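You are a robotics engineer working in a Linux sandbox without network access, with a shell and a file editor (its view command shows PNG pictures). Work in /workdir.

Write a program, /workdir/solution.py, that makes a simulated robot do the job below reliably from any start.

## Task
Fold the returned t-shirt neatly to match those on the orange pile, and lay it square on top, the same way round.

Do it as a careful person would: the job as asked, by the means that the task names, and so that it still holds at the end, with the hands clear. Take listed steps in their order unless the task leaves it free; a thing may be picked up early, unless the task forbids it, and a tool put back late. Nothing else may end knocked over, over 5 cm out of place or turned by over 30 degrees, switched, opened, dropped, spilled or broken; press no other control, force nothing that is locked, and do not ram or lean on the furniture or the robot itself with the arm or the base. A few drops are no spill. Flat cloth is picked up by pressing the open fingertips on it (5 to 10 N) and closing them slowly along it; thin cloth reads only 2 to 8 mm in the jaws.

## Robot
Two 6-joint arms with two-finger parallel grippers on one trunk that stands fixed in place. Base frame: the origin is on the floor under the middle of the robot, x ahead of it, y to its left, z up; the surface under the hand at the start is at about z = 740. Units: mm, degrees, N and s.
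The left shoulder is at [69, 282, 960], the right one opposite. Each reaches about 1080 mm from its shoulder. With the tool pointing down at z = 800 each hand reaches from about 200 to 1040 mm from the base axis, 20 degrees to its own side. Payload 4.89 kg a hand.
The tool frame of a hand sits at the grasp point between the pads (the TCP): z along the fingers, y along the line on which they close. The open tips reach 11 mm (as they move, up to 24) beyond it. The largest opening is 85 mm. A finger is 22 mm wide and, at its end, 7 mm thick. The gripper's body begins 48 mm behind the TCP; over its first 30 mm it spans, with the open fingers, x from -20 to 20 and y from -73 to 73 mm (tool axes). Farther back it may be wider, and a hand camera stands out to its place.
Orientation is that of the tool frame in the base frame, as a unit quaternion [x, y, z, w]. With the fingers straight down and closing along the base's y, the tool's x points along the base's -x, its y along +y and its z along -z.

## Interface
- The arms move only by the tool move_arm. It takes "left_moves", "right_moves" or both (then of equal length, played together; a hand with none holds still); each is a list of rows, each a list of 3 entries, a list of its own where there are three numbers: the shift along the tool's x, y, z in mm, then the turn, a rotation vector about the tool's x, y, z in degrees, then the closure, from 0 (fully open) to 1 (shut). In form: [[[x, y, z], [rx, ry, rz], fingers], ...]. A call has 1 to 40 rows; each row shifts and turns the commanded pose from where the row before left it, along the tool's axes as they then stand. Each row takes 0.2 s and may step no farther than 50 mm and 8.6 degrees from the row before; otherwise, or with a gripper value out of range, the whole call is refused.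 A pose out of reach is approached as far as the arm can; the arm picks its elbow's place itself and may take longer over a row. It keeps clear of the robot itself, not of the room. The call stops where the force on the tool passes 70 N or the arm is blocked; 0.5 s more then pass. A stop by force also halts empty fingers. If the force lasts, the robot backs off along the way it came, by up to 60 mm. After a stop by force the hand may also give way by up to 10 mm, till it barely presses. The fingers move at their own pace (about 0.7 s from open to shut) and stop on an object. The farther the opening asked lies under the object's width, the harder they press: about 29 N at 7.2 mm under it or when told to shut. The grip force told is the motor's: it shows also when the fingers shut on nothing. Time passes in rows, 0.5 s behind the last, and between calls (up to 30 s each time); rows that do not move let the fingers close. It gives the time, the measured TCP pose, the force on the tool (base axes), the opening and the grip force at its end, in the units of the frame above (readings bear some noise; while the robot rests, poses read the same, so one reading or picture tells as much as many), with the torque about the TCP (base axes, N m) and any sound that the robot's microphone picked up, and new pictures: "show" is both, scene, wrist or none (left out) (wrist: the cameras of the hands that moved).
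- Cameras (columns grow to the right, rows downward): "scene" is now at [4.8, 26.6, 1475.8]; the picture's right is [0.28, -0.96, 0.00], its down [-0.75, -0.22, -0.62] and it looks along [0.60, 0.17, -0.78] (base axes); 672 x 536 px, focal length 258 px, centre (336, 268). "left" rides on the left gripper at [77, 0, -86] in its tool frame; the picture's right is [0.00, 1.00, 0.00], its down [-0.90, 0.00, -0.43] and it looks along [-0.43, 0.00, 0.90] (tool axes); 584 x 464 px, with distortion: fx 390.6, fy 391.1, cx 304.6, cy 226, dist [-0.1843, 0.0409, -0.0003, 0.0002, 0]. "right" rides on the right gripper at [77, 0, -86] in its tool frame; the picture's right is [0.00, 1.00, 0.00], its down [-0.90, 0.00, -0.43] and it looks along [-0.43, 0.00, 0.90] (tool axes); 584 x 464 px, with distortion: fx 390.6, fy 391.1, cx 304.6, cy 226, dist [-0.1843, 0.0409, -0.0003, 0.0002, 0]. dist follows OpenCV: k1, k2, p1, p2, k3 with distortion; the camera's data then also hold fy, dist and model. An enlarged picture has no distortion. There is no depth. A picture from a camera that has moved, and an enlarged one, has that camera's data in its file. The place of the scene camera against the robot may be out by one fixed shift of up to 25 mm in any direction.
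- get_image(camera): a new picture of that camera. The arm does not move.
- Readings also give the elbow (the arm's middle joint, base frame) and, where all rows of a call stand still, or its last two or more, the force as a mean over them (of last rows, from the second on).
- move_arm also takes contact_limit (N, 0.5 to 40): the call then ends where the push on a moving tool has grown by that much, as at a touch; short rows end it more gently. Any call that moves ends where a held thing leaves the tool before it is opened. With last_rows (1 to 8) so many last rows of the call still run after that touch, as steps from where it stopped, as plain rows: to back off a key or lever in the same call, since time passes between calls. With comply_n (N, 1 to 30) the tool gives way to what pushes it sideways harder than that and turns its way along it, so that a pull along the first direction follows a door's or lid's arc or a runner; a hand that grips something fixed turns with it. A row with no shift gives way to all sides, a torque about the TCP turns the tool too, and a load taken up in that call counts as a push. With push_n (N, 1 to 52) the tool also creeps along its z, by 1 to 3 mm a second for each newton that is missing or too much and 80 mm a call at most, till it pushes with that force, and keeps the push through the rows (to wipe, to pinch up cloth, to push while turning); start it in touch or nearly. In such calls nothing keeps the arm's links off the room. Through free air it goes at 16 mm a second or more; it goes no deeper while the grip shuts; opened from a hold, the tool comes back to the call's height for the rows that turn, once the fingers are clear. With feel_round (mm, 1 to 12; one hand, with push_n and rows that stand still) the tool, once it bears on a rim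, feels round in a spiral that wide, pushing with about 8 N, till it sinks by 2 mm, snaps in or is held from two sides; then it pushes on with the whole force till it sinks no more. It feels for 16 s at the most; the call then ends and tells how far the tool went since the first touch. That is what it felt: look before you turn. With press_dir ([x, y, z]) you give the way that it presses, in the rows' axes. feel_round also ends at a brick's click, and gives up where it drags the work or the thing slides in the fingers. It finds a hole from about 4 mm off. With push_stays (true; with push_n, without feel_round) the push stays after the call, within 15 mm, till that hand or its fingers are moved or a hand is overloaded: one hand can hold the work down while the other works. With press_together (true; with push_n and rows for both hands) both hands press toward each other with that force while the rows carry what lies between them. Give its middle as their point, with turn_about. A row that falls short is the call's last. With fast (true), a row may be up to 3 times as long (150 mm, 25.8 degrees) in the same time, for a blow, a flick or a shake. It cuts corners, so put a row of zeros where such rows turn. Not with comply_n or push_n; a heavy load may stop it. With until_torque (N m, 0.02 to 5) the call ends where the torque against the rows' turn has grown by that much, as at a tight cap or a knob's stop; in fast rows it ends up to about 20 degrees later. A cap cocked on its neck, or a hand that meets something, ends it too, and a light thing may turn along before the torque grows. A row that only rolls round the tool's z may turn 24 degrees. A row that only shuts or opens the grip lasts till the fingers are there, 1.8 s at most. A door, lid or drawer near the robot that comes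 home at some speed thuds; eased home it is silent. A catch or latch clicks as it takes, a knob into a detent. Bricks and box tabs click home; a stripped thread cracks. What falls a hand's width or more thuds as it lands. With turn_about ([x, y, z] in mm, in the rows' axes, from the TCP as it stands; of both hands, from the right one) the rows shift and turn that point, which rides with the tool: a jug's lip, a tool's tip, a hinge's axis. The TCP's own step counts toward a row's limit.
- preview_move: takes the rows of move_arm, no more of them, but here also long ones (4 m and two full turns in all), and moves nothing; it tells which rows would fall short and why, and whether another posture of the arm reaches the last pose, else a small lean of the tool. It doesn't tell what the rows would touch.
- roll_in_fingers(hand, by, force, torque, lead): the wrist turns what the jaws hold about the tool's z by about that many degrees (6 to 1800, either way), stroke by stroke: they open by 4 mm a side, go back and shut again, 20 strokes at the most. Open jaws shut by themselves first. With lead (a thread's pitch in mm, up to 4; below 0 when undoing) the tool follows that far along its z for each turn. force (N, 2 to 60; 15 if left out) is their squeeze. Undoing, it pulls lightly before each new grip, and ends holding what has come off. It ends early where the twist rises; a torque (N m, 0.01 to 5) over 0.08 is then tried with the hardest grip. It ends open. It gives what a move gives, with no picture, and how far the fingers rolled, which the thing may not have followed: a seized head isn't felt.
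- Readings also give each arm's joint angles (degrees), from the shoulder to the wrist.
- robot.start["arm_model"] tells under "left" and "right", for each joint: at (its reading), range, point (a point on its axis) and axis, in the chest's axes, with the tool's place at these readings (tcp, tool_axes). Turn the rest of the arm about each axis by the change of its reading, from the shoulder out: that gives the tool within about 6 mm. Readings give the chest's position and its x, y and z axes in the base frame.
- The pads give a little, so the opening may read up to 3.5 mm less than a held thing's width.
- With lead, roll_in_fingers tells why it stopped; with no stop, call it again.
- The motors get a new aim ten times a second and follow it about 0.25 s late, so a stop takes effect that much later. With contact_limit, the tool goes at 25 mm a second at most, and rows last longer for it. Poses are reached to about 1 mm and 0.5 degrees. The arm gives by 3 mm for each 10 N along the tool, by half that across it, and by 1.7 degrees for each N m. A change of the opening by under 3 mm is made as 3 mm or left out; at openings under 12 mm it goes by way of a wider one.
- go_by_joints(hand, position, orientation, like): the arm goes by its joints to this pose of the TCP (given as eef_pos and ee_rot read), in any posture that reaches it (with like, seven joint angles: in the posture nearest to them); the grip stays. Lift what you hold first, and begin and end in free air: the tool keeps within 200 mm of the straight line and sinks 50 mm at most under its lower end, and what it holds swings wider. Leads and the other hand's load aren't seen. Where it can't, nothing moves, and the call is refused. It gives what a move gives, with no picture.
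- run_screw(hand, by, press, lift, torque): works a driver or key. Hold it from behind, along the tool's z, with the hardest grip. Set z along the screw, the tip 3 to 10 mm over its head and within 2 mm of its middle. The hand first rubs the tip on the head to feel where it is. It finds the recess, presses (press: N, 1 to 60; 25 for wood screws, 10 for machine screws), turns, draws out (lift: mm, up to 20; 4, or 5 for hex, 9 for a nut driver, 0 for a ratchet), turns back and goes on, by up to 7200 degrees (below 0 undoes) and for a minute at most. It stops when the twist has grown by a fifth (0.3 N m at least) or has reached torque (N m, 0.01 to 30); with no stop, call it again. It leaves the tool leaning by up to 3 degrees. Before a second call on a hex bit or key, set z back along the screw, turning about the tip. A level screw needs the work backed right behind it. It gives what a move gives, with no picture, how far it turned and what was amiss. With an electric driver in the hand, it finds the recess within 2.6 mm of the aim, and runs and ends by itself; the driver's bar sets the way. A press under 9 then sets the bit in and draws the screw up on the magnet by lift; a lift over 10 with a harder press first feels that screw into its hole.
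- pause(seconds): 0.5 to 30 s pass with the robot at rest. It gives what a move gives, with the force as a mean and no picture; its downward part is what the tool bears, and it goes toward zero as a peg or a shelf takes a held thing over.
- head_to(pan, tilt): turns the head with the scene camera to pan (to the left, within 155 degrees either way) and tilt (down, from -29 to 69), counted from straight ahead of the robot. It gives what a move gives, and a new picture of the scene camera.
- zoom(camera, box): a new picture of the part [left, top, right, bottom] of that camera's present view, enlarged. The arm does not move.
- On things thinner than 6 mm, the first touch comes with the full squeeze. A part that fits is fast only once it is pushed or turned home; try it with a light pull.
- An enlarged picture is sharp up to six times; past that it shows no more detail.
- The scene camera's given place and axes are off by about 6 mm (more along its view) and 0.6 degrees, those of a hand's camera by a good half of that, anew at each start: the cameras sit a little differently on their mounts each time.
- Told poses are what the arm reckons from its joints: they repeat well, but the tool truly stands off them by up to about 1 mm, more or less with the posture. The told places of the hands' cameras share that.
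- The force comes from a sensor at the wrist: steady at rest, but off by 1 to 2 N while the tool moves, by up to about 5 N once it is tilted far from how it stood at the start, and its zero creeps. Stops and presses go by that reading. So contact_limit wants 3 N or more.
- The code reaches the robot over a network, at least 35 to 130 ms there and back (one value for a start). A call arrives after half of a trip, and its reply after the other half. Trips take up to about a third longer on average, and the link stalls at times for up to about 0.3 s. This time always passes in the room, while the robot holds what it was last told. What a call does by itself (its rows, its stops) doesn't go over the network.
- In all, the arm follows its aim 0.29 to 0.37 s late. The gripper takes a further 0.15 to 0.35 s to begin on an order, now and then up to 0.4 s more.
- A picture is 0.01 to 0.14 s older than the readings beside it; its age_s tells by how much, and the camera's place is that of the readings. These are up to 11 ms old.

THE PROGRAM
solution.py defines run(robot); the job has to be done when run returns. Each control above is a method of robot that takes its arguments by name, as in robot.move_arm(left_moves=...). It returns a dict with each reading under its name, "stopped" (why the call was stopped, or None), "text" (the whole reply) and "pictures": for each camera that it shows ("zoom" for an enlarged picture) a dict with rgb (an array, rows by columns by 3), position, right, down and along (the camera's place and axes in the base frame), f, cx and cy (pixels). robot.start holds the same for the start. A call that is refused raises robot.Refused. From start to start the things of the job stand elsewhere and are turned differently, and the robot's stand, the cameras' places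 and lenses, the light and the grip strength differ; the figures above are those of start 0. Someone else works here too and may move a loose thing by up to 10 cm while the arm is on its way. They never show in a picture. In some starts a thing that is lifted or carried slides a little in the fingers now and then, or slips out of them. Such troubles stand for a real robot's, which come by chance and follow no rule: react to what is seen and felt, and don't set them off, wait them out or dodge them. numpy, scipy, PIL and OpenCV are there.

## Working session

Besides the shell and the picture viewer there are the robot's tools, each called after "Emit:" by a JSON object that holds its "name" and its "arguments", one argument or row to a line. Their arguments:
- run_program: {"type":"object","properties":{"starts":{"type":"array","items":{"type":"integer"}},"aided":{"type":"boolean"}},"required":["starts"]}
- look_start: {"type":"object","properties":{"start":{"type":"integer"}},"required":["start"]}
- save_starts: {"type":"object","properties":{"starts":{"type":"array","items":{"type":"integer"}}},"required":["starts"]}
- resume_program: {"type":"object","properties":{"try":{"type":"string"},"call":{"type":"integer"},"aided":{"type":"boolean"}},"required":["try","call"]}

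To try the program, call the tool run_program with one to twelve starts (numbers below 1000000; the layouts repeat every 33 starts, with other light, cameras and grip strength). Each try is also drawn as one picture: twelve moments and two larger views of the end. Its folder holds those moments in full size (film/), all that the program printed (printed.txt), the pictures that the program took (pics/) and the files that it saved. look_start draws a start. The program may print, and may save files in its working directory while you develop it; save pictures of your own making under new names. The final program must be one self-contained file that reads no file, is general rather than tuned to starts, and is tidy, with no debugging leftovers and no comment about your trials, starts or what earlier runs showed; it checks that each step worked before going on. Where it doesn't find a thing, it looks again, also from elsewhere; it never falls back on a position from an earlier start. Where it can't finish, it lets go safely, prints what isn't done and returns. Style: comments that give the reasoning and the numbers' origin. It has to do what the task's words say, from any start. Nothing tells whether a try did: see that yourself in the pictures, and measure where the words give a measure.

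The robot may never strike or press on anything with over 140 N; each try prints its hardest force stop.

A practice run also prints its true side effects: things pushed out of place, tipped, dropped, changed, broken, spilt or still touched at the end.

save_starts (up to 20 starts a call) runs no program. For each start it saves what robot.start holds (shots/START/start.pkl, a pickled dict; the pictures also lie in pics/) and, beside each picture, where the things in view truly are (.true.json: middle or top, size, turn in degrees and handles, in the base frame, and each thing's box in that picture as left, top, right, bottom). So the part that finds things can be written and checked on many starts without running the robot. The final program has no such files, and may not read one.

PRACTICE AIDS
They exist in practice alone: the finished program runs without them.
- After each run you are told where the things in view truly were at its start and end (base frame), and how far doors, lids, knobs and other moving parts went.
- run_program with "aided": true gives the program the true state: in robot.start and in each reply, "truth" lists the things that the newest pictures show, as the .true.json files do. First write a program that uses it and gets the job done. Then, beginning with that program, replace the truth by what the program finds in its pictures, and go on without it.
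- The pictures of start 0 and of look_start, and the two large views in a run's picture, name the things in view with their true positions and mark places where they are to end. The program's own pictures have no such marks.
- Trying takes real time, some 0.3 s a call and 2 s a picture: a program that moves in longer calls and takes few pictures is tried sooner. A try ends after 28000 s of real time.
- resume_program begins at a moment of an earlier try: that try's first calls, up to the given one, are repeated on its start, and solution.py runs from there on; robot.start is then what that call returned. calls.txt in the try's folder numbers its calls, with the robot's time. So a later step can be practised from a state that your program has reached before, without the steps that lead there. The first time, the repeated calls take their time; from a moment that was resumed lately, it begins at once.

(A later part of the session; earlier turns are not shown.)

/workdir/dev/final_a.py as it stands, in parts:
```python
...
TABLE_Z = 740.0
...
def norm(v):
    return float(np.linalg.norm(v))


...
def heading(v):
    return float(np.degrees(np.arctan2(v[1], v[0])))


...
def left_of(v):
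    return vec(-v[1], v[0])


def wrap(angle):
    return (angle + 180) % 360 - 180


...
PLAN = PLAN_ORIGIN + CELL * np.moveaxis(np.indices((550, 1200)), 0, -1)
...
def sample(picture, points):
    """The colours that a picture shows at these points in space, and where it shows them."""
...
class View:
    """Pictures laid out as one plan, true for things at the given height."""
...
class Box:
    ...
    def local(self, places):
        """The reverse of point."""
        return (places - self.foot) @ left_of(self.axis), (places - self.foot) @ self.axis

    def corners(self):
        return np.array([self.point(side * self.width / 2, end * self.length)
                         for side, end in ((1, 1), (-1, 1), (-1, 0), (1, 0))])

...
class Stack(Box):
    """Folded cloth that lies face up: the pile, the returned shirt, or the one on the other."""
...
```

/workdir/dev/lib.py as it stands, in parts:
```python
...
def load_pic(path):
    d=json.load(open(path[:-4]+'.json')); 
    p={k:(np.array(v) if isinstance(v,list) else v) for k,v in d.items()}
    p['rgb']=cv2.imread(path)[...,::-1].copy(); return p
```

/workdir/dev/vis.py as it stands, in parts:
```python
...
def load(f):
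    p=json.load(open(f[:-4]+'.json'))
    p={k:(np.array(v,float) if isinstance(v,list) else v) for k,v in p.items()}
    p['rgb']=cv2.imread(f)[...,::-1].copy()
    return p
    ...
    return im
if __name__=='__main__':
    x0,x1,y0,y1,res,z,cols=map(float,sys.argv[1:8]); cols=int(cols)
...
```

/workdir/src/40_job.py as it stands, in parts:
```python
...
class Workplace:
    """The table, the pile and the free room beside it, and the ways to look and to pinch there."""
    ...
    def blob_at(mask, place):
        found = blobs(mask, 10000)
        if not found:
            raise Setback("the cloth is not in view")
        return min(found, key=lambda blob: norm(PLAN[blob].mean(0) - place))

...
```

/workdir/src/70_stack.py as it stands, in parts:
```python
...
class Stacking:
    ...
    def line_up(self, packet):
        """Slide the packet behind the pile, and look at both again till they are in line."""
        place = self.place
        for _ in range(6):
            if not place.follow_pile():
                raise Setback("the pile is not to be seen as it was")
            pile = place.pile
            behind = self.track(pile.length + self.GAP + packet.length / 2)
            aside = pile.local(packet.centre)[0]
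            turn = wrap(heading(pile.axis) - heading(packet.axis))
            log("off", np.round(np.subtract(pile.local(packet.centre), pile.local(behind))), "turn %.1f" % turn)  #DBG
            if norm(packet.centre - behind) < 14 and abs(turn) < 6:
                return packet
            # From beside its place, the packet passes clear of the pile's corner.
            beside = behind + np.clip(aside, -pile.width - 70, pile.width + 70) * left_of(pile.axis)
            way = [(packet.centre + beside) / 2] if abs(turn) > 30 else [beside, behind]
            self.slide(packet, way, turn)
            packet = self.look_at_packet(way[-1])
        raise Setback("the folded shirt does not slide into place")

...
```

```bash
cd /workdir; cat solution.py | sed -n 480,940p
```

```text
        across, up = box.local(PLAN[cloth])
        lanes, span = np.arange(-129, 130, 3.0), np.arange(-72, 73, 3.0)
        outline = [up[abs(across - lane) < CELL].max(initial=0) for lane in lanes]
        shape = np.where(abs(span) < 51, 11 * ((span / 51) ** 2 - 1), (51 - abs(span)) / 2)
        fits = []
        for middle in range(-55, 56):
            rest = np.interp(middle + span, lanes, outline) - shape
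            slope, top = np.polyfit(span, rest, 1)
            fits.append((np.mean(abs(rest - slope * span - top)), middle, top, slope))
        self.misfit, self.across, self.up, self.slope = min(fits)
        self.middle = box.point(self.across, self.up)


class Body(Box):
    """The shirt lying at full length, open or with its sides folded in."""

    def __init__(self, cloth, up):
        super().__init__(cloth, up, straight=ARMPITS - 35)
        self.neck = Neckline(self, cloth)

    def check(self, width, slack, name):
        """Tucks and pleats show as a wrong size, or as a neck that is out of shape or askew."""
        if (abs(self.length - SHIRT_LENGTH) > 22 or abs(self.width - width) > slack
                or self.neck.misfit > 5 or abs(self.neck.slope) > 0.25):
            raise Setback(f"{name} does not lie true")


class Stack(Box):
    """Folded cloth that lies face up: the pile, the returned shirt, or the one on the other."""

    def __init__(self, view, cloth, height):
        self.view, self.cloth, self.height = view, cloth, height
        printed = print_on(view, cloth)
        self.print_area, self.print_at = area(printed), PLAN[printed].mean(0)
        # The print is on the chest, in the half away from the collar.
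        collar_side = PLAN[cloth].mean(0) - self.print_at
        angle = cv2.minAreaRect(PLAN[cloth].astype(np.float32))[2]
        super().__init__(cloth, max((towards(angle + turn) for turn in (0, 90, 180, 270)),
                                    key=lambda axis: axis @ collar_side))
        self.is_square = self.fill > 0.87
        self.neck = Neckline(self, cloth)

    def flaw(self, pile, limit):
        """In what this is not folded like the shirts on the pile, if in anything."""
        misfit = self.length - pile.length - MARGIN, self.width - pile.width - MARGIN
        if max(map(abs, misfit)) > limit:
            return "is not the size of the others"
        if not self.is_square or self.overhang(self.cloth) > 13:
            return "is not square"
        if abs(self.neck.across) > 24:
            return "has its collar off the middle"
        # A pleat across the chest hides part of the print.
        if self.print_area < 0.8 * pile.print_area:
            return "is not smooth"
        return None

# ---------------------------------------------------------------- hands on cloth

JAWS = 46.0  # opening for a pinch: about 25 mm of cloth under the jaws gives a firm hold
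DRAW = 125.0  # a sleeve is tucked in by up to 60 mm, and unrolls when drawn twice as far


def pinch_pose(hand, place, closing, usual_yaw=0.0, usual_lean=0.0):
    """The hand on the table with its jaws closing along a direction.

    Both fingertips should touch, so it leans about the closing line, by 30 degrees at most,
    which keeps the camera off the table. Any other way it leans only a little, and only if it must.
    """
    plane = arm_plane(hand, pose(place, 0))[0]
    yaws = [heading(closing) + turn for turn in (-270, -90, 90, 270)]
    # The wrist rolls by 175 degrees either way from the arm's plane.
    yaw = min((y for y in yaws if abs(y - plane) < 150), key=lambda y: abs(y - usual_yaw))
    poses = [pose(place, 0, yaw, angle * left_of(closing))
             for angle in sorted(range(-30, 31, 2), key=lambda angle: abs(angle - usual_lean))]
    for p in poses:
        if in_reach(hand, p):
            return p
    return leaned_into_reach(hand, max(poses, key=lambda p: arm_plane(hand, p)[1]), most=12)


def raised(p, by):
    return p + (0, 0, by, 0, 0, 0)


def shifted(p, by):
    return p + (by[0], by[1], 0, 0, 0, 0)


class Workplace:
    """The table, the pile and the free room beside it, and the ways to look and to pinch there."""

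    def __init__(self, robot):
        self.robot = robot
        self.arms = Arms(robot)
        self.table_colour = {}
        # Till the table has been surveyed, the hands stand aside from straight ahead.
        self.front, self.middle = 390.0, 0.0

    # Looking

    def picture(self, hand):
        picture = dict(self.robot.get_image(camera=hand)["pictures"][hand])
        picture["opening"] = self.arms.reading[hand + "_opening"]
        return picture

    def look(self, centre, hands=HANDS, height=3.0):
        """With the cameras outward, each hand sees 740 by 370 mm on its side of the centre."""
        self.arms.move({hand: pose(centre + (0, 190 * SIDE[hand]), 400, -90 * SIDE[hand])
                        for hand in hands}, opening=85.0)
        return View([self.picture(hand) for hand in hands], height)

    def look_down(self, hand, place):
        """A picture from straight above a place; leaning 13 degrees centres the unhidden view."""
        outward = vec(0, SIDE[hand])
        p = pose(place - 42 * outward, 370, -90 * SIDE[hand], 13 * outward)
        # A slight lean gains 40 mm of reach; what is farther still is seen from short of it.
        plane, spare = arm_plane(hand, p)
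        p = shifted(p, min(spare + 40, 0) * towards(plane))
        self.arms.move({hand: p, OTHER[hand]: self.stand_aside(OTHER[hand])}, opening=85.0)
        return self.picture(hand)

    def shirt_in(self, view, needed=True):
        """The cloth in a view that is not the pile."""
        free = grown(grown(view.cloth & self.over_table & ~self.pile_room, -4), 4)
        found = blobs(free, 8000)
        if not found and needed:
            raise Setback("the shirt is not in view")
        return view.cloth & grown(found[0], 10) if found else None

    def find_shirt(self, near):
        """A view of the shirt and its mask, which is None if the shirt lies on the pile."""
        near = np.clip(near, (520, self.middle - 200), (760, self.middle + 200))
        view = self.look(near, height=8)
        free_end = vec(self.centre[0], self.ends[OTHER[self.carrier]] + 150 * SIDE[self.carrier])
        for spot in (self.pile.centre + 130 * self.pile.axis, (self.pile.centre + self.centre) / 2,
                     free_end, None):
            cloth = self.shirt_in(view, needed=False)
            if cloth is not None:
                return view, cloth
            if spot is not None:
                view = View([self.look_down(self.nearer_hand(spot), spot)], 8)
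        if self.feel_pile() < self.pile.height + 3:
            raise Setback("the shirt is nowhere on the table")
        return View([self.look_down(self.carrier, self.pile.centre)], self.pile.height), None

    def nearer_hand(self, place):
        return "left" if place[1] > self.middle else "right"

    def find_roughly(self):
        """Where the head camera sees the orange thing nearest to the robot's middle."""
        picture = self.robot.get_image(camera="scene")["pictures"]["scene"]
        for pan in (0, 40, -40, None):
            places = [PLAN[blob].mean(0) for blob in blobs(View([picture], 25).cloth, 12000)]
            if places:
                return min(places, key=lambda place: abs(place[1]))
            if pan is not None:
                picture = self.robot.head_to(pan=pan, tilt=48)["pictures"]["scene"]
        raise GiveUp("no shirt is in view")

    def table_in(self, hand, picture):
        """What a picture shows at all, and what of it is the table or lies on it."""
        view = View([picture], 0)
        rgb = cv2.GaussianBlur(view.rgb, (0, 0), 1.0)
        around_cloth = grown(view.cloth, 50) & ~grown(view.cloth, 20) & view.seen
        if hand not in self.table_colour and around_cloth.any():
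            self.table_colour[hand] = np.median(rgb[around_cloth], axis=0)
        # The floor is less blue than the table, and the robot's own base is much darker.
        colour = self.table_colour.get(hand, np.full(3, np.inf))
        table = (rgb.sum(-1) > 0.62 * colour.sum()) & (blueness(rgb) > blueness(colour) - 0.04)
        return view.seen, view.seen & (table | grown(view.cloth, 15))

    def survey(self):
        """Find the table's edges and the pile, and choose the place to work at."""
        heap = self.find_roughly()
        pictures = self.look(np.clip(heap, (520, -250), (760, 250))).pictures
        seen, table = np.any([self.table_in(*pair) for pair in zip(HANDS, pictures)], axis=0)
        for hand in (*HANDS * 4, None):
            top = PLAN[max(blobs(grown(grown(table, -16), 16), 1e4), key=area, default=table)]
            (self.near, right), (self.far, left) = np.percentile(top, (0.2, 99.8), axis=0)
            self.ends = {"left": left, "right": right}
            if hand is None:
                break
            # Each hand follows the table to its end, and stays well inside what is known of it.
            side, middle = SIDE[hand], min(self.near + 380, 760)
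            beyond = [(x, self.ends[hand] + 25 * side) for x in np.arange(-250, 251, 10) + middle]
            if value_at(seen & ~table, beyond).sum() < 10:
                self.arms.move({hand: pose((middle, self.ends[hand] - 130 * side), 400, 0,
                                           (-8, 14 * side))})
                pictures.append(self.picture(hand))
                more_seen, more_table = self.table_in(hand, pictures[-1])
                seen, table = seen | more_seen, table | more_table
        self.over_table = polygon_mask([(self.near - 60, left + 60), (self.far + 60, left + 60),
                                        (self.far + 60, right - 60), (self.near - 60, right - 60)])

        things = [PLAN[thing].mean(0)
                  for thing in blobs(View(pictures, 30).cloth & self.over_table, 8000)[:2]]
        if len(things) < 2:
            raise Setback("the pile and the returned shirt were not both found")
        things.sort(key=lambda thing: norm(thing - heap))
        self.front = max(self.near, 390.0)  # nearer than this the arms are cramped
        for heap, pile in (things, things[::-1]):
            self.carrier = "left" if pile[1] > heap[1] else "right"
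            # Seen from above, a guess at its height finds the pile well enough to touch it.
            if (self.accept_pile(self.look_at_stack(pile, 40))
                    and self.accept_pile(self.look_at_stack(self.pile.centre, self.feel_pile()))):
                self.choose_work_place()
                return heap
        raise Setback("no pile of folded shirts was found")

    def choose_work_place(self):
        """Both arms reach best straight ahead.

        The spread shirt needs 265 mm to either side, and on one of them room to be drawn aside.
        """
        room = dict(self.ends)
        room[self.carrier] = min(self.pile.corners()[:, 1], key=lambda y: y * SIDE[self.carrier])
        self.room = room["right"] + 20, room["left"] - 20
        middles = {side: float(np.clip(0, self.room[0] + 265 + DRAW * (side == "right"),
                                       self.room[1] - 265 - DRAW * (side == "left")))
                   for side in (OTHER[self.carrier], self.carrier)}
        self.roomy_side = min(middles, key=lambda side: abs(middles[side]))
        self.middle = middles[self.roomy_side]
        self.centre = vec(min(self.front + 250, 760), self.middle)

    def look_at_stack(self, place, height):
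        """Measure the folded cloth of this height about a place; None if it shows no print."""
        for _ in range(3):
            # From two sides, so that each end is seen from nearly straight above. The outline is
            # that of the rounded edges, some 6 mm under the top.
            view = View([self.look_down(self.carrier, place + (shift, 0)) for shift in (-70, 70)],
                        height - 6)
            cloth = self.blob_at(view.cloth, place)
            off_centre, place = norm(PLAN[cloth].mean(0) - place), PLAN[cloth].mean(0)
            if off_centre < 30:
                break
        return Stack(view, cloth, height) if shows_print(view, cloth) else None

    def accept_pile(self, stack):
        """Take a stack for the pile if it is a rectangle with a print on it."""
        if not (stack and stack.is_square):
            return False
        self.pile = stack
        self.pile_room = grown(polygon_mask(stack.corners()), 22)
        return True

    def follow_pile(self):
        """Measure the pile again, as someone may have moved it. Tells whether it was found."""
        pile = self.pile
        now = self.look_at_stack(pile.centre, pile.height)
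        # With the shirt on it or against it, the outline is not the pile's own.
        return bool(now and norm((now.length - pile.length, now.width - pile.width)) < 8
                    and now.axis @ pile.axis > 0.7 and self.accept_pile(now))

    def feel_pile(self):
        """The height of the pile, from a light touch on its middle with the fingers shut."""
        hand, arms = self.carrier, self.arms
        p = leaned_into_reach(hand, pose(self.pile.centre, 0, -90 * SIDE[hand]))
        arms.move({hand: raised(p, 130)}, opening=0.0)
        if not arms.move({hand: raised(p, 5)}, step=5, contact_limit=3):
            raise Setback("the pile is not where it was seen")
        height = arms.pose[hand][2]
        arms.move({hand: raised(p, 130)})
        return height

    @staticmethod
    def blob_at(mask, place):
        found = blobs(mask, 10000)
        if not found:
            raise Setback("the cloth is not in view")
        return min(found, key=lambda blob: norm(PLAN[blob].mean(0) - place))

    # Pinching

    def pinch(self, grips, view, thickness=12.0, tries=3):
        """Pinch the cloth; grips give each hand's pose and the direction into the cloth.

        The fingertips press on it and shut. A hand that comes up empty tries farther in.
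        """
        arms = self.arms
        if len(grips) == 2 and norm(grips["left"][0][:2] - grips["right"][0][:2]) < 135:
            raise Setback("there is no room for both hands")
        arms.move({hand: raised(p, thickness + 60) for hand, (p, _) in grips.items()}, opening=JAWS)
        self.check_unmoved(view, grips)
        for farther in range(0, 8 * tries, 8):
            spots = {hand: shifted(p, farther * inward) for hand, (p, inward) in grips.items()
                     if hand not in arms.holding}
            arms.move({hand: raised(p, thickness + 4) for hand, p in spots.items()}, opening=JAWS)
            for hand, p in spots.items():
                if not arms.move({hand: raised(p, -8)}, step=5, contact_limit=5):
                    raise Setback("the fingers met no table")
            # The touch leaves about 3 N; 1 mm more makes the 5 to 10 N that rucks the cloth up.
            arms.move({hand: raised(arms.pose[hand], -1) for hand in spots}, rest=6, opening=0.0)
            arms.holding |= {hand for hand in spots if arms.has_cloth(hand)}
            if arms.holding >= set(grips):
                return
            arms.move({hand: raised(arms.pose[hand], 15) for hand in spots
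                       if hand not in arms.holding})
        raise Missed("the cloth could not be pinched")

    def check_unmoved(self, view, grips):
        """Someone may have moved the cloth while the hands were on their way."""
        hand = next(iter(grips))
        now = View([self.picture(hand)], 6)
        around = np.linalg.norm(PLAN - grips[hand][0][:2], axis=-1) < 90
        around &= now.seen & view.seen
        gone = around & grown(view.orange, -25) & ~now.cloth
        come = around & now.orange & ~grown(view.cloth, 40)
        if area(gone) + area(come) > 900:
            raise Missed("the shirt has been moved")

    def release(self, hands):
        """Open, and draw the fingers back along their own line so that they drag nothing."""
        arms = self.arms
        arms.move({hand: arms.pose[hand] for hand in hands}, rest=1, opening=36.0)
        back = {hand: tool_frame(arms.pose[hand])[1].apply([0, 0, -80]) for hand in hands}
        arms.move({hand: arms.pose[hand] + (*back[hand], 0, 0, 0) for hand in hands}, step=30)

    def stand_aside(self, hand):
        return pose((self.front + 130, self.middle + 430 * SIDE[hand]), 330, -90 * SIDE[hand])

    def put_down(self):
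        """Lay whatever is held on the table and free both hands, whatever state they are in."""
        arms = self.arms
        held = [hand for hand in sorted(arms.holding) if arms.has_cloth(hand)]
        arms.holding.clear()
        self.withdraw([hand for hand in HANDS if hand not in held])
        if held:
            apart = 120 * (len(held) - 1)
            spots = {hand: self.centre + (0, apart * SIDE[hand]) for hand in held}
            with suppress(Setback):
                arms.move({hand: [arms.at_height(hand, max(arms.pose[hand][2], 300)),
                                  pose(spot, 300), pose(spot + (60, 0), 70)]
                           for hand, spot in spots.items()})
            self.withdraw(held)

    def withdraw(self, hands):
        """Open the hands and lift them aside. One may block the other, so each tries twice."""
        arms = self.arms
        waiting = list(hands)
        for hand in waiting * 2:
            if hand in waiting:
                with suppress(Setback):
                    arms.move({hand: arms.pose[hand]}, rest=1, opening=85.0)
                    arms.move({hand: [arms.at_height(hand, max(arms.pose[hand][2], 180)),
                                      self.stand_aside(hand)]})
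                    waiting.remove(hand)
        for hand in waiting:
            tcp, rotation = tool_frame(self.stand_aside(hand))
            try:
                arms.reading = self.robot.go_by_joints(hand=hand, position=tcp.tolist(),
                                                       orientation=rotation.as_quat().tolist())
            except self.robot.Refused:
                raise GiveUp(f"the {hand} arm is stuck") from None
            arms.adopt(hand)

# ---------------------------------------------------------------- spreading the shirt out

class Spreading:
    """From a heap to a shirt flat on its face.

    The lowest point of a hanging shirt is a cuff or a hem corner, so taking it by that point
    twice gives two opposite ends. Stretched between them and dragged onto the table it lies
    smooth, doubled once, with both cuffs free. The same by the cuffs frees the hem corners,
    and by the hem corners it hangs open and can be laid flat.
    """

    def __init__(self, place):
        self.place = place
        self.arms = place.arms
        self.random = np.random.default_rng(0)

    def take_anywhere(self, view, cloth):
        """Pinch an outlying part of the heap; chance picks among them so that retries differ."""
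        place = self.place
        middle = PLAN[cloth].mean(0)
        rim = PLAN[grown(cloth, -14) & ~grown(cloth, -18) & ~grown(place.pile_room, 40)]
        rim = rim[(rim[:, 0] > place.near + 35) & (rim[:, 1] > place.ends["right"] + 35)
                  & (rim[:, 1] < place.ends["left"] - 35)]
        merit = np.linalg.norm(rim - middle, axis=1) + self.random.uniform(0, 25, len(rim))
        for spot in rim[np.argsort(-merit)][:400:10]:
            hand, inward = place.nearer_hand(spot), unit(middle - spot)
            try:
                p = pinch_pose(hand, spot, inward)
            except Setback:
                continue
            self.arms.move({OTHER[hand]: place.stand_aside(OTHER[hand])})
            place.pinch({hand: (p, inward)}, view, thickness=70)
            return hand
        raise Setback("no part of the shirt can be reached")

    def take_from_pile(self, view):
        """Pinch the shirt in its middle and lift it straight up, so that it drags nothing along."""
        place, hand, pile = self.place, self.place.carrier, self.place.pile
        spot = pile.centre + self.random.uniform(-25, 25, 2)
        place.pinch({hand: (pinch_pose(hand, spot, pile.axis, -90 * SIDE[hand]), pile.axis)},
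                    view, thickness=pile.height + 70)
        self.arms.move({hand: self.arms.at_height(hand, 450)})
        return hand

    def trail(self, hand):
        """Let the shirt hang from one hand, then lay it out as a rope with its lowest point last.

        Returns the view, that point and the direction from it into the cloth.
        """
        place, arms, side = self.place, self.arms, SIDE[hand]
        start = vec(place.front + 120, place.middle - 170 * side)
        end = vec(start[0] + 270, np.clip(place.middle + 290 * side, *place.room) - 20 * side)
        # No two points of the shirt are over 500 mm apart, so from 535 mm it hangs free.
        arms.move({hand: [arms.at_height(hand, max(arms.pose[hand][2], 140)), pose(start, 535)],
                   OTHER[hand]: place.stand_aside(OTHER[hand])}, rest=2)
        arms.move({hand: pose(end, 90)}, step=40)
        view = place.look(place.centre - (60, 0), [OTHER[hand]], height=6)
        cloth = place.shirt_in(view)
        tail = extreme(cloth, start, unit(start - end), 450)
        points = PLAN[cloth]
        inward = unit(points[np.linalg.norm(points - tail, axis=1) < 60].mean(0) - tail)
        return view, tail, inward

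    def take_opposite_ends(self, holder):
        place, arms = self.place, self.arms
        for least in (440, 432, 432, 420, 380):
            view, tail, inward = self.trail(holder)
            # Opposite ends are 520 mm apart, of which some 60 go into the rise to the hand.
            opposite = norm(tail - arms.place(holder)) > least
            if not opposite:
                arms.move({holder: arms.at_height(holder, 40)})
                place.release([holder])
                arms.move({holder: place.stand_aside(holder)})
            holder = OTHER[holder]
            place.pinch({holder: (pinch_pose(holder, tail + 8 * inward, inward), inward)},
                        view, thickness=30)
            if opposite:
                return
        raise Setback("no two opposite ends were found")

    def pair(self, x, span, height, turn=0):
        """Both hands side by side; turned by 90 their jaws close along x, cameras outward."""
        return {hand: pose((x, self.place.middle + span / 2 * SIDE[hand]), height,
                           -turn * SIDE[hand]) for hand in HANDS}

    def carry(self, stations, span, turn=0, **options):
        """Take both hands through a list of (x, height)."""
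        pairs = [self.pair(x, span, height, turn) for x, height in stations]
        self.arms.move({hand: [pair[hand] for pair in pairs] for hand in HANDS}, **options)

    def lift_and_stretch(self, x, height, slack, longest, turn=0):
        """Lift with both hands and draw them apart till the cloth is taut. Returns the span."""
        arms = self.arms
        slack = np.clip(norm(arms.place("left") - arms.place("right")) - 15, 230, slack)
        arms.move({hand: [arms.at_height(hand, 110), p]
                   for hand, p in self.pair(x, slack, height, turn).items()}, rest=1)
        arms.move(self.pair(x, longest, height, turn), step=5, contact_limit=3)
        span = norm(arms.place("left") - arms.place("right"))
        return span

    def lay_doubled(self):
        """Lay the shirt down by the two far-apart points held. Returns where they came to lie."""
        x = self.place.front + 20
        # Held by opposite ends it hangs 300 mm deep; dragged on the table, it is drawn smooth.
        span = self.lift_and_stretch(x, 335, 390, 510)
        self.carry([(x + 330, 55), (x + 390, 10)], span - 20, step=40)
```

```bash
cd /workdir; cat solution.py | sed -n 940,1348p
```

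```text
        self.carry([(x + 330, 55), (x + 390, 10)], span - 20, step=40)
        ends = {hand: self.arms.place(hand) for hand in HANDS}
        self.place.release(HANDS)
        return ends

    def take_cuffs(self, view, cloth, ends):
        """Doubled from a cuff to a hem corner, the other cuff sticks out behind that corner."""
        points, line = PLAN[cloth], (ends["left"] + ends["right"]) / 2
        behind = {hand: unit((-1, 0.5 * SIDE[hand])) for hand in HANDS}
        free = max(HANDS, key=lambda hand: ((points - line) @ behind[hand]).max())
        held = OTHER[free]
        cuffs = {free: extreme(cloth, line, behind[free], 450),
                 held: extreme(cloth, ends[held], vec(0, SIDE[held]), 70)}
        if norm(cuffs["left"] - cuffs["right"]) < 280:
            raise Setback("the cuffs were not found")
        grips = {}
        for hand, cuff in cuffs.items():
            inward = unit(points[np.linalg.norm(points - cuff, axis=1) < 60].mean(0) - cuff)
            grips[hand] = pinch_pose(hand, cuff + 10 * inward, inward), inward
        self.place.pinch(grips, view, thickness=25)

    @staticmethod
    def hem_grip(hand, cloth, hem, corner):
        """A pinch across the hem's edge, just inside its left or right corner."""
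        guess = hem.corners[HANDS.index(corner)]
        inward = -SIDE[corner] * left_of(hem.up)
        # The fingers need the edge where they come down, which a tucked corner changes.
        side = extreme(cloth, guess + 35 * hem.up + 10 * inward, -inward, 32)
        spot = edge(cloth, side + 15 * inward, -hem.up, 18) + 5 * hem.up
        return pinch_pose(hand, spot, hem.up, -90 * SIDE[hand]), hem.up

    def free_hem(self, holder):
        """From one hand's hold anywhere to a lay with the hem free."""
        place = self.place
        self.take_opposite_ends(holder)
        for turn in range(2):
            ends = self.lay_doubled()
            view = place.look(place.centre)
            cloth = place.shirt_in(view)
            hem = Hem(cloth)
            if hem.lies_free:
                return view, cloth, hem
            if turn == 0:
                self.take_cuffs(view, cloth, ends)
        raise Setback("the hem corners did not come free")

    def lay_by_hem(self, view, cloth, hem):
        """Hang the shirt by its hem corners and draw it onto the table, hem toward the robot."""
        place = self.place
        grips = {hand: self.hem_grip(hand, cloth, hem, hand) for hand in HANDS}
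        place.pinch(grips, view, thickness=15)
        top = SHIRT_LENGTH + 15
        span = self.lift_and_stretch(place.front + 130, top, 265, 320, turn=90) - 12
        end = place.front + 55
        # Some 50 mm of sliding draws the collar end straight; the arms reach to x = 1050 up there.
        start = min(end + top + 50, 1050)
        self.carry([(start, top)], span, 90, rest=1)
        self.carry([(end + 70, 55), (end, 10)], span, 90, step=40)
        place.release(HANDS)
        view = place.look(place.centre)
        cloth = place.shirt_in(view)
        return view, cloth

    def spread(self, near, trust_hem):
        """Returns the view and the mask of the shirt lying open on its face."""
        place = self.place
        view, cloth = place.find_shirt(near)
        if cloth is None:
            view, cloth, hem = self.free_hem(self.take_from_pile(view))
        else:
            hem = Hem(cloth)
            if not (trust_hem and hem.lies_free):
                view, cloth, hem = self.free_hem(self.take_anywhere(view, cloth))
        view, cloth = self.lay_by_hem(view, cloth, hem)
        if shows_print(view, cloth):
            # Each hand keeps to one side of the shirt all through, so the hands change sides
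            # if one begins anew with the other's corner.
            hand = "right" if place.middle < 0 else "left"
            self.arms.move({OTHER[hand]: place.stand_aside(OTHER[hand])})
            place.pinch({hand: self.hem_grip(hand, cloth, Hem(cloth), OTHER[hand])}, view)
            view, cloth = self.lay_by_hem(*self.free_hem(hand))
        if shows_print(view, cloth):
            raise Setback("the shirt lies on its back")
        return view, cloth


# ---------------------------------------------------------------- folding

class Folding:
    """Folds the shirt that lies on its face: both sides in, then the upper half over the lower."""

    def __init__(self, place, view, cloth):
        self.place = place
        self.arms = place.arms
        self.view, self.cloth, self.body = view, cloth, Body(cloth, Hem(cloth).up)
        self.half = self.body.width / 2
        # A little smaller than the pile, the packet's edges do not droop over it.
        self.length, self.width = vec(place.pile.length, place.pile.width) + MARGIN - 5

    def look(self):
        self.view = self.place.look(self.place.centre, height=10)
        self.cloth = self.place.shirt_in(self.view)
        self.body = Body(self.cloth, self.body.axis)

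    def perform(self, step, *arguments):
        """A pinch that misses may drag the cloth, so the step is then planned anew, deeper in."""
        for deeper in (0, 5, 10):
            try:
                return step(*arguments, deeper)
            except Missed as miss:
                print(f"Trying again: {miss}.")
                self.place.release(HANDS)
                self.look()
        raise Setback("the shirt could not be pinched for a fold")

    def turn_over(self, ends, rise, lean, height, late=0.0):
        """Carry the held edge over to the end places and let it go there.

        The arc is only rise times as high as a half circle, so that the cloth rolls over without
        pulling at what lies. The fingers end pointing back, so that the edge falls out flat.
        """
        paths = {}
        for hand, end in ends.items():
            start = self.arms.pose[hand]
            chord = end - start[:2]
            paths[hand] = [start + pose(chord * (1 - np.cos(np.pi * t)) / 2,
                                        (height - start[2]) * t
                                        + rise * norm(chord) / 2 * np.sin(np.pi * t)
                                        * (1 - late * np.cos(np.pi * t)),
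                                        0, -unit(chord) * lean * t)
                           for t in np.linspace(0, 1, 11)[1:]]
        self.arms.move(paths, step=36)
        self.place.release(HANDS)

    def take_side(self, side, deeper, ends_of):
        """Pinch one side by its hem corner and its sleeve. Returns where each hand is to go."""
        cloth, body = self.cloth, self.body
        outward = SIDE[side] * left_of(body.axis)
        hem = edge(cloth, body.point(SIDE[side] * (body.width / 2 - 35), 0), -body.axis, 20)
        corner = edge(cloth, hem + 18 * body.axis, outward, 16)
        sleeve = edge(cloth, corner + 305 * body.axis + 45 * outward, outward, 110)
        spots = np.array([corner - 6 * outward, sleeve - 8 * outward]) - deeper * outward
        ends = ends_of(spots)
        # The sleeve is the farther of the two; it goes to the arm that has more reach to spare.
        far = max(HANDS, key=lambda hand: 40 * (hand == side) + min(
            arm_plane(hand, pose(spots[1], 0))[1],
            arm_plane(hand, pose(ends[1], 0, 0, 15 * outward))[1]))
        hands = OTHER[far], far
        self.place.pinch({hand: (pinch_pose(hand, spot, outward), -outward)
                          for hand, spot in zip(hands, spots)}, self.view, tries=1)
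        return dict(zip(hands, ends))

    def draw_aside(self, side, deeper):
        """Drag the shirt to one side: a sleeve tucked under the other side stays and unrolls."""
        pull = DRAW * SIDE[side] * left_of(self.body.axis)
        ends = self.take_side(side, deeper, lambda spots: spots + pull)
        # Out to one side, a wrist that leaned much farther would meet the other arm.
        self.turn_over(ends, rise=0.1, lean=20, height=12)

    def fold_side(self, side, deeper):
        """Fold one side in, along a line parallel to that from mid-hem to mid-neck."""
        # The middle of the hem is found from this side's edge, as the other may be folded in.
        hem_middle = self.body.point(SIDE[side] * (self.body.width / 2 - self.half), 0)
        outward = SIDE[side] * left_of(unit(self.body.neck.middle - hem_middle))
        # The fold comes to lie inside the mirror line, by half of what its roll takes up.
        line = self.width / 2 + 18
        ends = self.take_side(side, deeper, lambda spots: spots - 2 * np.outer(
            (spots - hem_middle) @ outward - line, outward))
        self.turn_over(ends, rise=0.6, lean=35, height=16)

    def fold_over(self, deeper):
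        """Fold the upper half onto the lower one, which brings the chest and the collar on top.

        Returns about where the middle of the packet then lies.
        """
        arms, strip = self.arms, self.body
        # The roll takes up 24 mm of the upper half's length.
        fold = strip.neck.up - self.length - 24
        # Leaning back at the end, the hands need room before the trunk.
        pull = np.clip(490 - strip.foot[0], 20, 70)
        # Where the neck lies off the middle, the shoulders do so by about half as much.
        sway = strip.neck.across
        grips, ends = {}, {}
        for hand in HANDS:
            across = max(strip.width / 2 - 18, 69) * SIDE[hand]
            lane = strip.point(across + sway / 2, strip.length)
            up = strip.local(edge(self.cloth, lane, strip.axis, 18))[1] - 13 - deeper
            # So close together, the hands lean apart to leave room for their wrists.
            grips[hand] = pinch_pose(hand, strip.point(across + sway / 2, up), strip.axis,
                                     -90 * SIDE[hand], -12 * SIDE[hand]), -strip.axis
            # The roll and the cloth gathered in the jaws take up 44 mm of the mirrored length.
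            ends[hand] = strip.point(across - sway / 3 + 2 * SIDE[hand], pull + 2 * fold - up + 44)
        self.place.pinch(grips, self.view, thickness=25, tries=1)
        arms.move({hand: raised(shifted(arms.pose[hand], pull * strip.axis), 12) for hand in HANDS},
                  step=25)
        # Low at first, the fold closes on the sleeves before they drop; higher toward the end,
        # the upper half does not rub the lower one along.
        self.turn_over(ends, rise=0.48, lean=40, height=26, late=0.5)
        return strip.point(0, pull + fold - self.length / 2)

    def fold(self):
        """Returns where the packet lies, face up and with its fold away from the robot."""
        self.body.check(SHIRT_WIDTH, 15, "the open shirt")
        # Sleeves that are tucked in would make a lump; spread out, they end 245 from the middle.
        across = self.body.local(PLAN[self.cloth])[0]
        if min(across.max(), -across.min()) < 215:
            for side in (self.place.roomy_side, OTHER[self.place.roomy_side]):
                self.perform(self.draw_aside, side)
                self.look()
                self.body.check(SHIRT_WIDTH, 18, "the open shirt")
            self.half = self.body.width / 2

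        self.perform(self.fold_side, "left")
        self.look()
        self.body.check(self.half + self.width / 2, 25, "the first fold")
        self.perform(self.fold_side, "right")
        self.look()
        self.body.check(self.width, 20, "the second fold")
        return self.perform(self.fold_over)

# ---------------------------------------------------------------- onto the pile

class Stacking:
    """Brings the packet onto the pile with the one hand that reaches it.

    Hanging free from one pinch, the packet would buckle and its sides would swing open. So it is
    slid over the table till it lies in line behind the pile's collar end, and drawn over that end
    by the middle of its fold: every layer then trails, and nothing can catch on the pile.
    """
    GAP = 52.0  # behind the pile: 24 for an open finger, and the lower shirts stick out by up to 22
    THICKNESS = 27.0  # of the packet, at the print

    def __init__(self, place, limit):
        self.place = place
        self.limit = limit  # for the errors of size and of place
        self.arms = place.arms
        self.hand = place.carrier

    def look_at_packet(self, near):
        packet = self.place.look_at_stack(near, self.THICKNESS)
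        flaw = packet.flaw(self.place.pile, self.limit) if packet else "does not show its chest"
        if flaw:
            raise Setback(f"the folded shirt {flaw}")
        return packet

    def slide(self, packet, way, turn):
        """Press lightly on the packet, and take its middle along a list of places.

        Cloth slides more easily on the table than on cloth, so it moves as one piece. It makes
        the turn on the first leg.
        """
        hand, arms = self.hand, self.arms
        # The fingers stand a little toward the fold, which spares reach behind a far pile.
        way = np.array(way) - 22 * self.place.pile.axis
        if abs(turn) > 30:
            # Starting half the turn back keeps the wrist's roll in the middle of its range.
            end = pose(way[-1], 0, turn / 2)
        else:
            # With the jaws square to the arm, the hand can lean out and keep both tips down.
            plane = arm_plane(hand, pose(way[-1], 0))[0]
            end = pinch_pose(hand, way[-1], left_of(towards(plane)), plane)
        start = pose(packet.centre - 22 * packet.axis, 0, end[3] - turn,
                     norm(end[4:]) * towards(heading(end[4:]) - turn))
        arms.move({hand: [raised(start, 150), raised(start, 40)]}, opening=85.0)
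        if not arms.move({hand: raised(start, -20)}, step=5, contact_limit=3):
            raise Setback("the fingers met no table")
        path = [pose(spot, arms.pose[hand][2], end[3], end[4:]) for spot in way]
        arms.move({hand: path}, step=25)
        arms.move({hand: raised(path[-1], 120)})

    def track(self, up):
        """A place on the line along which the packet is drawn, so far from the pile's foot.

        A drawn packet trails about 2 degrees to the right, so the line slants as much to the left.
        """
        return self.place.pile.point(up / 30, up)

    def line_up(self, packet):
        """Slide the packet behind the pile, and look at both again till they are in line."""
        place = self.place
        for _ in range(6):
            if not place.follow_pile():
                raise Setback("the pile is not to be seen as it was")
            pile = place.pile
            behind = self.track(pile.length + self.GAP + packet.length / 2)
            aside = pile.local(packet.centre)[0]
            turn = wrap(heading(pile.axis) - heading(packet.axis))
            if norm(packet.centre - behind) < 14 and abs(turn) < 6:
                return packet
            # From beside its place, the packet passes clear of the pile's corner.
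            beside = behind + np.clip(aside, -pile.width - 70, pile.width + 70) * left_of(pile.axis)
            way = [(packet.centre + beside) / 2] if abs(turn) > 30 else [beside, behind]
            self.slide(packet, way, turn)
            packet = self.look_at_packet(way[-1])
        raise Setback("the folded shirt does not slide into place")

    def easy_yaw(self):
        """The yaw at which the wrist, over the pile, is in the middle of its roll."""
        return arm_plane(self.hand, pose(self.place.pile.centre, 0))[0]

    def draw_on(self, packet):
        place, hand, pile = self.place, self.hand, self.place.pile
        grip = pinch_pose(hand, packet.point(2, 9), packet.axis, self.easy_yaw())
        place.pinch({hand: (grip, packet.axis)}, packet.view, thickness=pile.height)
        yaw = grip[3] + wrap(heading(pile.axis) - heading(packet.axis))
        # At 80 mm the corners of the fold, which droop by 50, pass well over the pile. The hand
        # comes down on an arc about the collar end, which keeps the packet taut. Its fingers end
        # pointing back, so that the fold unrolls forward when it is let go.
        stations = ((pile.length + self.GAP - 10, 80, 0), (170, 80, 0), (80, 80, 15), (42, 48, 28),
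                    (15, 18, 35))
        path = [pose(self.track(up), pile.height + height, yaw, lean * pile.axis)
                for up, height, lean in stations]
        self.arms.move({hand: path}, step=25)
        place.release([hand])

    def pat(self):
        """Press the folds flat with the open fingertips; the cloth keeps most of the crease."""
        hand, pile = self.hand, self.place.pile
        rim = pile.width / 2 - 10
        # The tips are 85 mm apart and 22 wide. The lines run from the fold to the shoulders, and
        # in the middle up to the collar.
        spots = [(across, up) for across, top in ((-50, 155), (50, 155), (-20, 131), (20, 131),
                                                  (-rim, 155), (rim, 155))
                 for up in range(58, top, 24)] + [(0, 58)]
        path = []
        for spot in spots:
            p = pinch_pose(hand, pile.point(*spot), pile.axis, self.easy_yaw())
            # Open tips end 11 mm short of shut ones: just the thickness of the pressed packet.
            path += [raised(p, pile.height + height) for height in (40, -2, -2, 40)]
        self.arms.move({hand: raised(path[0], 60)}, opening=85.0)
        self.arms.move({hand: path + [raised(path[-1], 60)]}, step=25)

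    def look_at_pile(self, limit):
        """The shirt on the pile. Raises a setback unless it lies there within the limit."""
        pile = self.place.pile
        stack = self.place.look_at_stack(pile.centre, pile.height + self.THICKNESS)
        if not stack or stack.axis @ pile.axis < 0.9:
            raise Setback("the shirt does not lie on the pile the way the others do")
        # All are of one colour, so their joint outline tells whether the edges agree. The neck
        # also shows an edge that lies too far in.
        neck_aside = abs(pile.local(stack.neck.middle)[0])
        if max(pile.overhang(stack.cloth) - MARGIN / 2, neck_aside) > limit:
            raise Setback("the shirt is not square on the pile")
        return stack

    def stack(self, near):
        self.draw_on(self.line_up(self.look_at_packet(near)))
        # Pressing still moves the edges by a few mm.
        self.look_at_pile(self.limit + 5)
        self.pat()
        flaw = self.look_at_pile(self.limit).flaw(self.place.pile, self.limit)
        if flaw:
            raise Setback(f"the shirt on the pile {flaw}")

# ---------------------------------------------------------------- the job

ATTEMPTS = 8
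# An outline that is nothing like the thing sought can leave a measurement without points.
UNMEASURABLE = (ValueError, IndexError)


def survey(place):
    """Returns where the returned shirt lies."""
    for _ in range(3):
        try:
            return place.survey()
        except Setback as setback:
            print(f"Looking again: {setback}.")
        except UNMEASURABLE:
            print("Looking again: the table could not be measured.")
        place.withdraw(HANDS)
    raise GiveUp("the shirt and the pile were not found")


def fold_and_stack(place):
    near = survey(place)
    spreading = Spreading(place)
    for attempt in range(ATTEMPTS):
        try:
            if attempt and place.follow_pile():
                place.choose_work_place()
            # A shirt whose hem lies free needs only to be laid again, unless that has just failed.
            view, cloth = spreading.spread(near, trust_hem=attempt % 2 == 1)
            # The task allows 25 mm. While there are attempts to spare, 6 are kept for the error
            # of the measurement.
            limit = 19 if attempt < ATTEMPTS / 2 else 25
            Stacking(place, limit).stack(Folding(place, view, cloth).fold())
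            return
        except Setback as setback:
            reason = str(setback)
        except UNMEASURABLE:
            reason = "the shirt could not be measured"
        print(f"Setback: {reason}.")
        place.put_down()
        near = place.centre
    raise GiveUp(reason)


def run(robot):
    place = Workplace(robot)
    try:
        fold_and_stack(place)
        print("The shirt is folded and lies square on the pile.")
    except GiveUp as reason:
        print(f"Not done: the shirt is not neatly folded on the pile, because {reason}.")
    finally:
        with suppress(GiveUp):
            place.put_down()
```

```bash
cd /workdir; cat runs/046_start100/printed.txt; cat runs/046_start101/printed.txt; cat runs/046_start101/calls.txt | tail -60 | cut -c1-200; cat dev/lib.py; ls dev
```

```text
Setback: the shirt is not square on the pile.
Setback: the shirt is not square on the pile.
Setback: the shirt is not square on the pile.
Setback: the shirt is not square on the pile.
Setback: the shirt is not square on the pile.
Setback: the folded shirt is not smooth.
Setback: the shirt is not square on the pile.
Setback: no two opposite ends were found.
Not done: the shirt is not neatly folded on the pile, because no two opposite ends were found.
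The shirt is folded and lies square on the pile.
156 305.2 s move_arm
157 308.2 s move_arm
158 308.3 s get_image
159 309.7 s move_arm
160 309.8 s get_image
161 313.6 s move_arm
162 313.7 s get_image
163 315.3 s move_arm
164 315.4 s get_image
165 319.8 s move_arm
166 322.8 s move_arm
167 327.8 s move_arm
168 329.1 s move_arm
169 334.4 s move_arm
170 334.5 s get_image
171 335.7 s move_arm
172 335.8 s get_image
173 339.0 s move_arm
174 339.1 s get_image
175 340.7 s move_arm
176 340.8 s get_image
177 345.4 s move_arm
178 348.3 s move_arm
179 352.9 s move_arm
180 354.3 s move_arm
181 357.7 s move_arm
182 357.8 s get_image
183 358.8 s move_arm
184 358.9 s get_image
185 361.2 s move_arm
186 361.3 s get_image
187 362.9 s move_arm
188 363.0 s get_image
189 368.6 s move_arm
190 368.7 s get_image
191 370.5 s move_arm
192 373.4 s move_arm
193 376.2 s move_arm
194 380.6 s move_arm
195 382.2 s move_arm
196 383.6 s move_arm
197 388.8 s move_arm
198 388.9 s get_image
199 390.4 s move_arm
200 390.5 s get_image
201 396.2 s move_arm
202 405.2 s move_arm
203 414.0 s move_arm
204 422.9 s move_arm
205 431.7 s move_arm
206 440.5 s move_arm
207 442.5 s move_arm
208 447.5 s move_arm
209 447.6 s get_image
210 449.0 s move_arm
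211 449.1 s get_image
212 450.8 s move_arm
213 452.0 s move_arm
214 453.1 s move_arm
215 455.1 s move_arm
import glob,pickle,json,os,cv2,numpy as np
src=''.join(open(f).read() for f in sorted(glob.glob('/workdir/src/*.py')))
exec(src,globals())
def load_pic(path):
    d=json.load(open(path[:-4]+'.json')); 
    p={k:(np.array(v) if isinstance(v,list) else v) for k,v in d.items()}
    p['rgb']=cv2.imread(path)[...,::-1].copy(); return p
70_side.py
ab.py
base.py
callno.py
e1.py
e2.py
e3.py
e4.py
e5.py
e6.py
e7.py
e8.py
e9.py
final_a.py
last.sh
lay.pkl
layouts.py
lib.py
logs.sh
m.sh
mont.py
montage0.py
necks.pkl
relief.py
show.sh
sides.py
skew.py
skew2.py
src_014
src_018
src_029
src_042
src_044
src_045
stages.py
t1.py
t10.py
t11.py
t12.py
t2.py
t3.py
t4.py
t5.py
t7.py
t8.py
t9.py
t_mask.py
vis.py
```

```bash
cd /workdir; cat runs/046_start101/pics/250_right.json; ls runs/046_start101/pics/*.png | wc -l; ls runs/046_start100/pics/*.png | wc -l; ls runs/046_start101/film; cat dev/mont.py; cat dev/m.sh; nproc
```

```text
{"position": [854.6, -587.3, 1231.7], "right": [-1.0, 0.0011, 0.0003], "down": [0.0011, 0.9768, 0.2142], "along": [-0.0001, 0.2142, -0.9768], "f": 390.6, "cx": 304.6, "cy": 226.0, "fy": 391.1, "dist": [-0.1843, 0.0409, -0.0003, 0.0002, 0], "model": "radial", "age_s": 0.018}58
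423
00_0s.png
01_21s.png
02_39s.png
03_69s.png
04_98s.png
05_131s.png
06_158s.png
07_197s.png
08_246s.png
09_308s.png
10_369s.png
11_455s.png
import sys,cv2,numpy as np,os
# usage: mont.py out cols scale files...
out,cols,sc=sys.argv[1],int(sys.argv[2]),float(sys.argv[3])
ims=[]
for f in sys.argv[4:]:
    im=cv2.imread(f)
    if im is None: continue
    im=cv2.resize(im,None,fx=sc,fy=sc,interpolation=cv2.INTER_AREA if sc<1 else cv2.INTER_CUBIC)
    cv2.putText(im,os.path.basename(f)[:-4],(4,16),0,0.55,(0,255,255),1)
    ims.append(im)
H=max(i.shape[0] for i in ims);W=max(i.shape[1] for i in ims)
rows=(len(ims)+cols-1)//cols
M=np.zeros((H*rows,W*cols,3),np.uint8)
for k,i in enumerate(ims): M[k//cols*H:k//cols*H+i.shape[0],k%cols*W:k%cols*W+i.shape[1]]=i
cv2.imwrite(out,M)
#!/bin/bash
# m.sh RUN pattern cols scale : montage of saved views over all starts
cd /workdir
python3 - "$@" <<'P'
import sys,glob,cv2,numpy as np,re
run,pat,cols,sc=sys.argv[1],sys.argv[2],int(sys.argv[3]),float(sys.argv[4])
fs=[f for f in glob.glob(f'runs/{run}*/*.jpg') if re.search(pat,f)]
fs.sort(key=lambda f:(f.split('/')[1][:3],int(f.split('start')[1].split('/')[0]),f))
ims=[]
for f in fs:
    im=cv2.imread(f); im=cv2.resize(im,None,fx=sc,fy=sc,interpolation=cv2.INTER_AREA if sc<1 else cv2.INTER_CUBIC)
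    cv2.putText(im,f.split('start')[1][:-4],(4,14),0,0.5,(0,255,255),1); ims.append(im)
H=max(i.shape[0] for i in ims);W=max(i.shape[1] for i in ims)
M=np.zeros((H*((len(ims)+cols-1)//cols),W*cols,3),np.uint8)
for k,i in enumerate(ims): M[k//cols*H:k//cols*H+i.shape[0],k%cols*W:k%cols*W+i.shape[1]]=i
cv2.imwrite('out/a.png',M); print(len(ims),M.shape)
P
2
```

```bash
cd /workdir; cat > dev/eval.py <<'E'
"""eval.py RUN start... : offline check of end states from the program's own pictures"""
import sys,glob,json,cv2,numpy as np
sys.path.insert(0,'dev')
from lib import *
def pics(d):
    out=[]
    for f in sorted(glob.glob(d+'/pics/*.png'),key=lambda f:int(f.split('/')[-1].split('_')[0])):
        if 'scene' in f: continue
        j=json.load(open(f[:-4]+'.json')); out.append((f,np.array(j['position']),np.array(j['along'])))
    return out
def pairs(d):
    P=pics(d); res=[]
    for a,b in zip(P,P[1:]):
        if a[0].split('_')[-1]!=b[0].split('_')[-1]: continue
        if int(b[0].split('/')[-1].split('_')[0])-int(a[0].split('/')[-1].split('_')[0])!=2: continue
        dx=b[1]-a[1]
        if 20<dx[0]<150 and abs(dx[1])<60 and abs(a[1][2]-1231)<25 and abs(b[1][2]-1231)<25: res.append((a,b))
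    return res
def view_of(pr,h):
    ps=[load_pic(x[0]) for x in pr]
    for p in ps: p['opening']=85
    return View(ps,h-6)
def crop(view,pile,sc=1.3,extra=(),h=None,ext=(170,-60,290)):
    # pile frame picture: up = axis
    A,U=np.meshgrid(np.arange(ext[0],-ext[0],-1/sc),np.arange(ext[2],ext[1],-1/sc))
    pts=pile.foot+A[...,None]*left_of(pile.axis)+U[...,None]*pile.axis
    pts=np.dstack([pts,np.full(A.shape,TABLE_Z+h)])
    tot=np.zeros(A.shape,np.float32); rgb=np.zeros(pts.shape,np.float32)
    for p in view.pictures:
        c,seen=sample(p,pts); rays=pts-p['position']; w=seen*(rays[...,2]**2/(rays**2).sum(-1))**6
        rgb+=c*w[...,None]; tot+=w
    im=np.clip(rgb/np.maximum(tot,1e-9)[...,None]*1.5,0,255).astype(np.uint8)[...,::-1].copy()
    def px(q):
        a,u=pile.local(q); return np.c_[(ext[0]-a)*sc,(ext[2]-u)*sc].astype(np.int32)
    cv2.polylines(im,[px(pile.corners())],True,(0,255,0),1)
    for q in extra: cv2.circle(im,tuple(int(v) for v in px(np.array([q]))[0]),3,(255,255,0),-1)
    return im
def mont(ims,cols,out):
    H=max(i.shape[0] for i in ims);W=max(i.shape[1] for i in ims)
    M=np.zeros((H*((len(ims)+cols-1)//cols),W*cols,3),np.uint8)
    for k,i in enumerate(ims): M[k//cols*H:k//cols*H+i.shape[0],k%cols*W:k%cols*W+i.shape[1]]=i
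    cv2.imwrite(out,M)
if __name__=='__main__':
    run=sys.argv[1]; ims=[]
    for s in sys.argv[2:]:
        d=f'runs/{run}_start{s}'; prs=pairs(d)
        c=(prs[-1][0][1][:2]+prs[-1][1][1][:2])/2
        H=float(__import__('os').environ.get('H',42))
        # the pile: last pair over the same place before the last two
        near=[p for p in prs if norm((p[0][1][:2]+p[1][1][:2])/2-c)<30]
        v=view_of(near[-3],H); pile=Stack(v,Workplace.blob_at(v.cloth,c),H)
        v2=view_of(near[-1],H+27); st=Stack(v2,Workplace.blob_at(v2.cloth,c),H+27)
        a,u=pile.local(PLAN[st.cloth]); a0,u0=pile.local(PLAN[pile.cloth])
        print(s,'pile %.0fx%.0f'%(pile.length,pile.width),'stack %.0fx%.0f fill %.2f'%(st.length,st.width,st.fill),
          'out L %.0f R %.0f foot %.0f head %.0f'%(a.max()-pile.width/2,-a.min()-pile.width/2,-u.min(),u.max()-pile.length),
          'neck',np.round(pile.local(st.neck.middle)),'pile neck',np.round(pile.local(pile.neck.middle)),'print',np.round(np.array(pile.local(st.print_at))-pile.local(pile.print_at)),'%.2f'%(st.print_area/pile.print_area),'turn %.1f'%wrap(heading(st.axis)-heading(pile.axis)))
        im=crop(v2,pile,extra=[st.neck.middle],h=H+21,sc=1.1); cv2.putText(im,s,(4,16),0,0.6,(0,255,255),1); ims.append(im)
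    mont(ims,4,'out/a.png')
E
python3 dev/eval.py 046 101 102 103 104 105 106 107 108 109 110 111
```

```text
101 pile 214x176 stack 213x177 fill 0.96 out L -3 R 14 foot 2 head 4 neck [-19. 217.] pile neck [  5. 214.] print [-4. 14.] 0.89 turn -5.3
102 pile 214x175 stack 215x183 fill 0.95 out L 13 R 6 foot -3 head 8 neck [  0. 221.] pile neck [ -1. 213.] print [-2. 18.] 0.90 turn 2.0
103 pile 214x175 stack 218x179 fill 0.96 out L -3 R 14 foot 3 head 10 neck [-20. 221.] pile neck [  5. 214.] print [-11.  19.] 0.86 turn -3.4
104 pile 217x178 stack 225x179 fill 0.96 out L -4 R 14 foot 5 head 10 neck [-15. 225.] pile neck [  2. 217.] print [-7. 19.] 0.91 turn -2.1
105 pile 218x179 stack 225x190 fill 0.95 out L 12 R 12 foot 1 head 12 neck [-13. 229.] pile neck [  2. 218.] print [-9. 26.] 0.92 turn -0.6
106 pile 213x175 stack 217x189 fill 0.95 out L 17 R 4 foot 6 head 3 neck [  8. 212.] pile neck [  4. 213.] print [-1. 10.] 0.91 turn 2.5
107 pile 220x179 stack 229x193 fill 0.95 out L 12 R 9 foot -3 head 18 neck [  0. 234.] pile neck [  1. 219.] print [-1. 31.] 0.90 turn 1.1
108 pile 215x177 stack 219x182 fill 0.95 out L -1 R 13 foot 2 head 5 neck [-13. 220.] pile neck [  4. 216.] print [-14.  15.] 0.90 turn -3.5
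109 pile 216x177 stack 228x181 fill 0.94 out L -2 R 12 foot 2 head 14 neck [ -6. 228.] pile neck [  2. 216.] print [-2. 29.] 0.92 turn -2.9
110 pile 215x177 stack 219x184 fill 0.95 out L 10 R 6 foot -3 head 12 neck [ -6. 224.] pile neck [  4. 216.] print [-1. 20.] 0.87 turn 1.6
111 pile 215x177 stack 221x184 fill 0.95 out L 1 R 17 foot 1 head 10 neck [-11. 222.] pile neck [  4. 215.] print [-2. 19.] 0.89 turn -4.3
```

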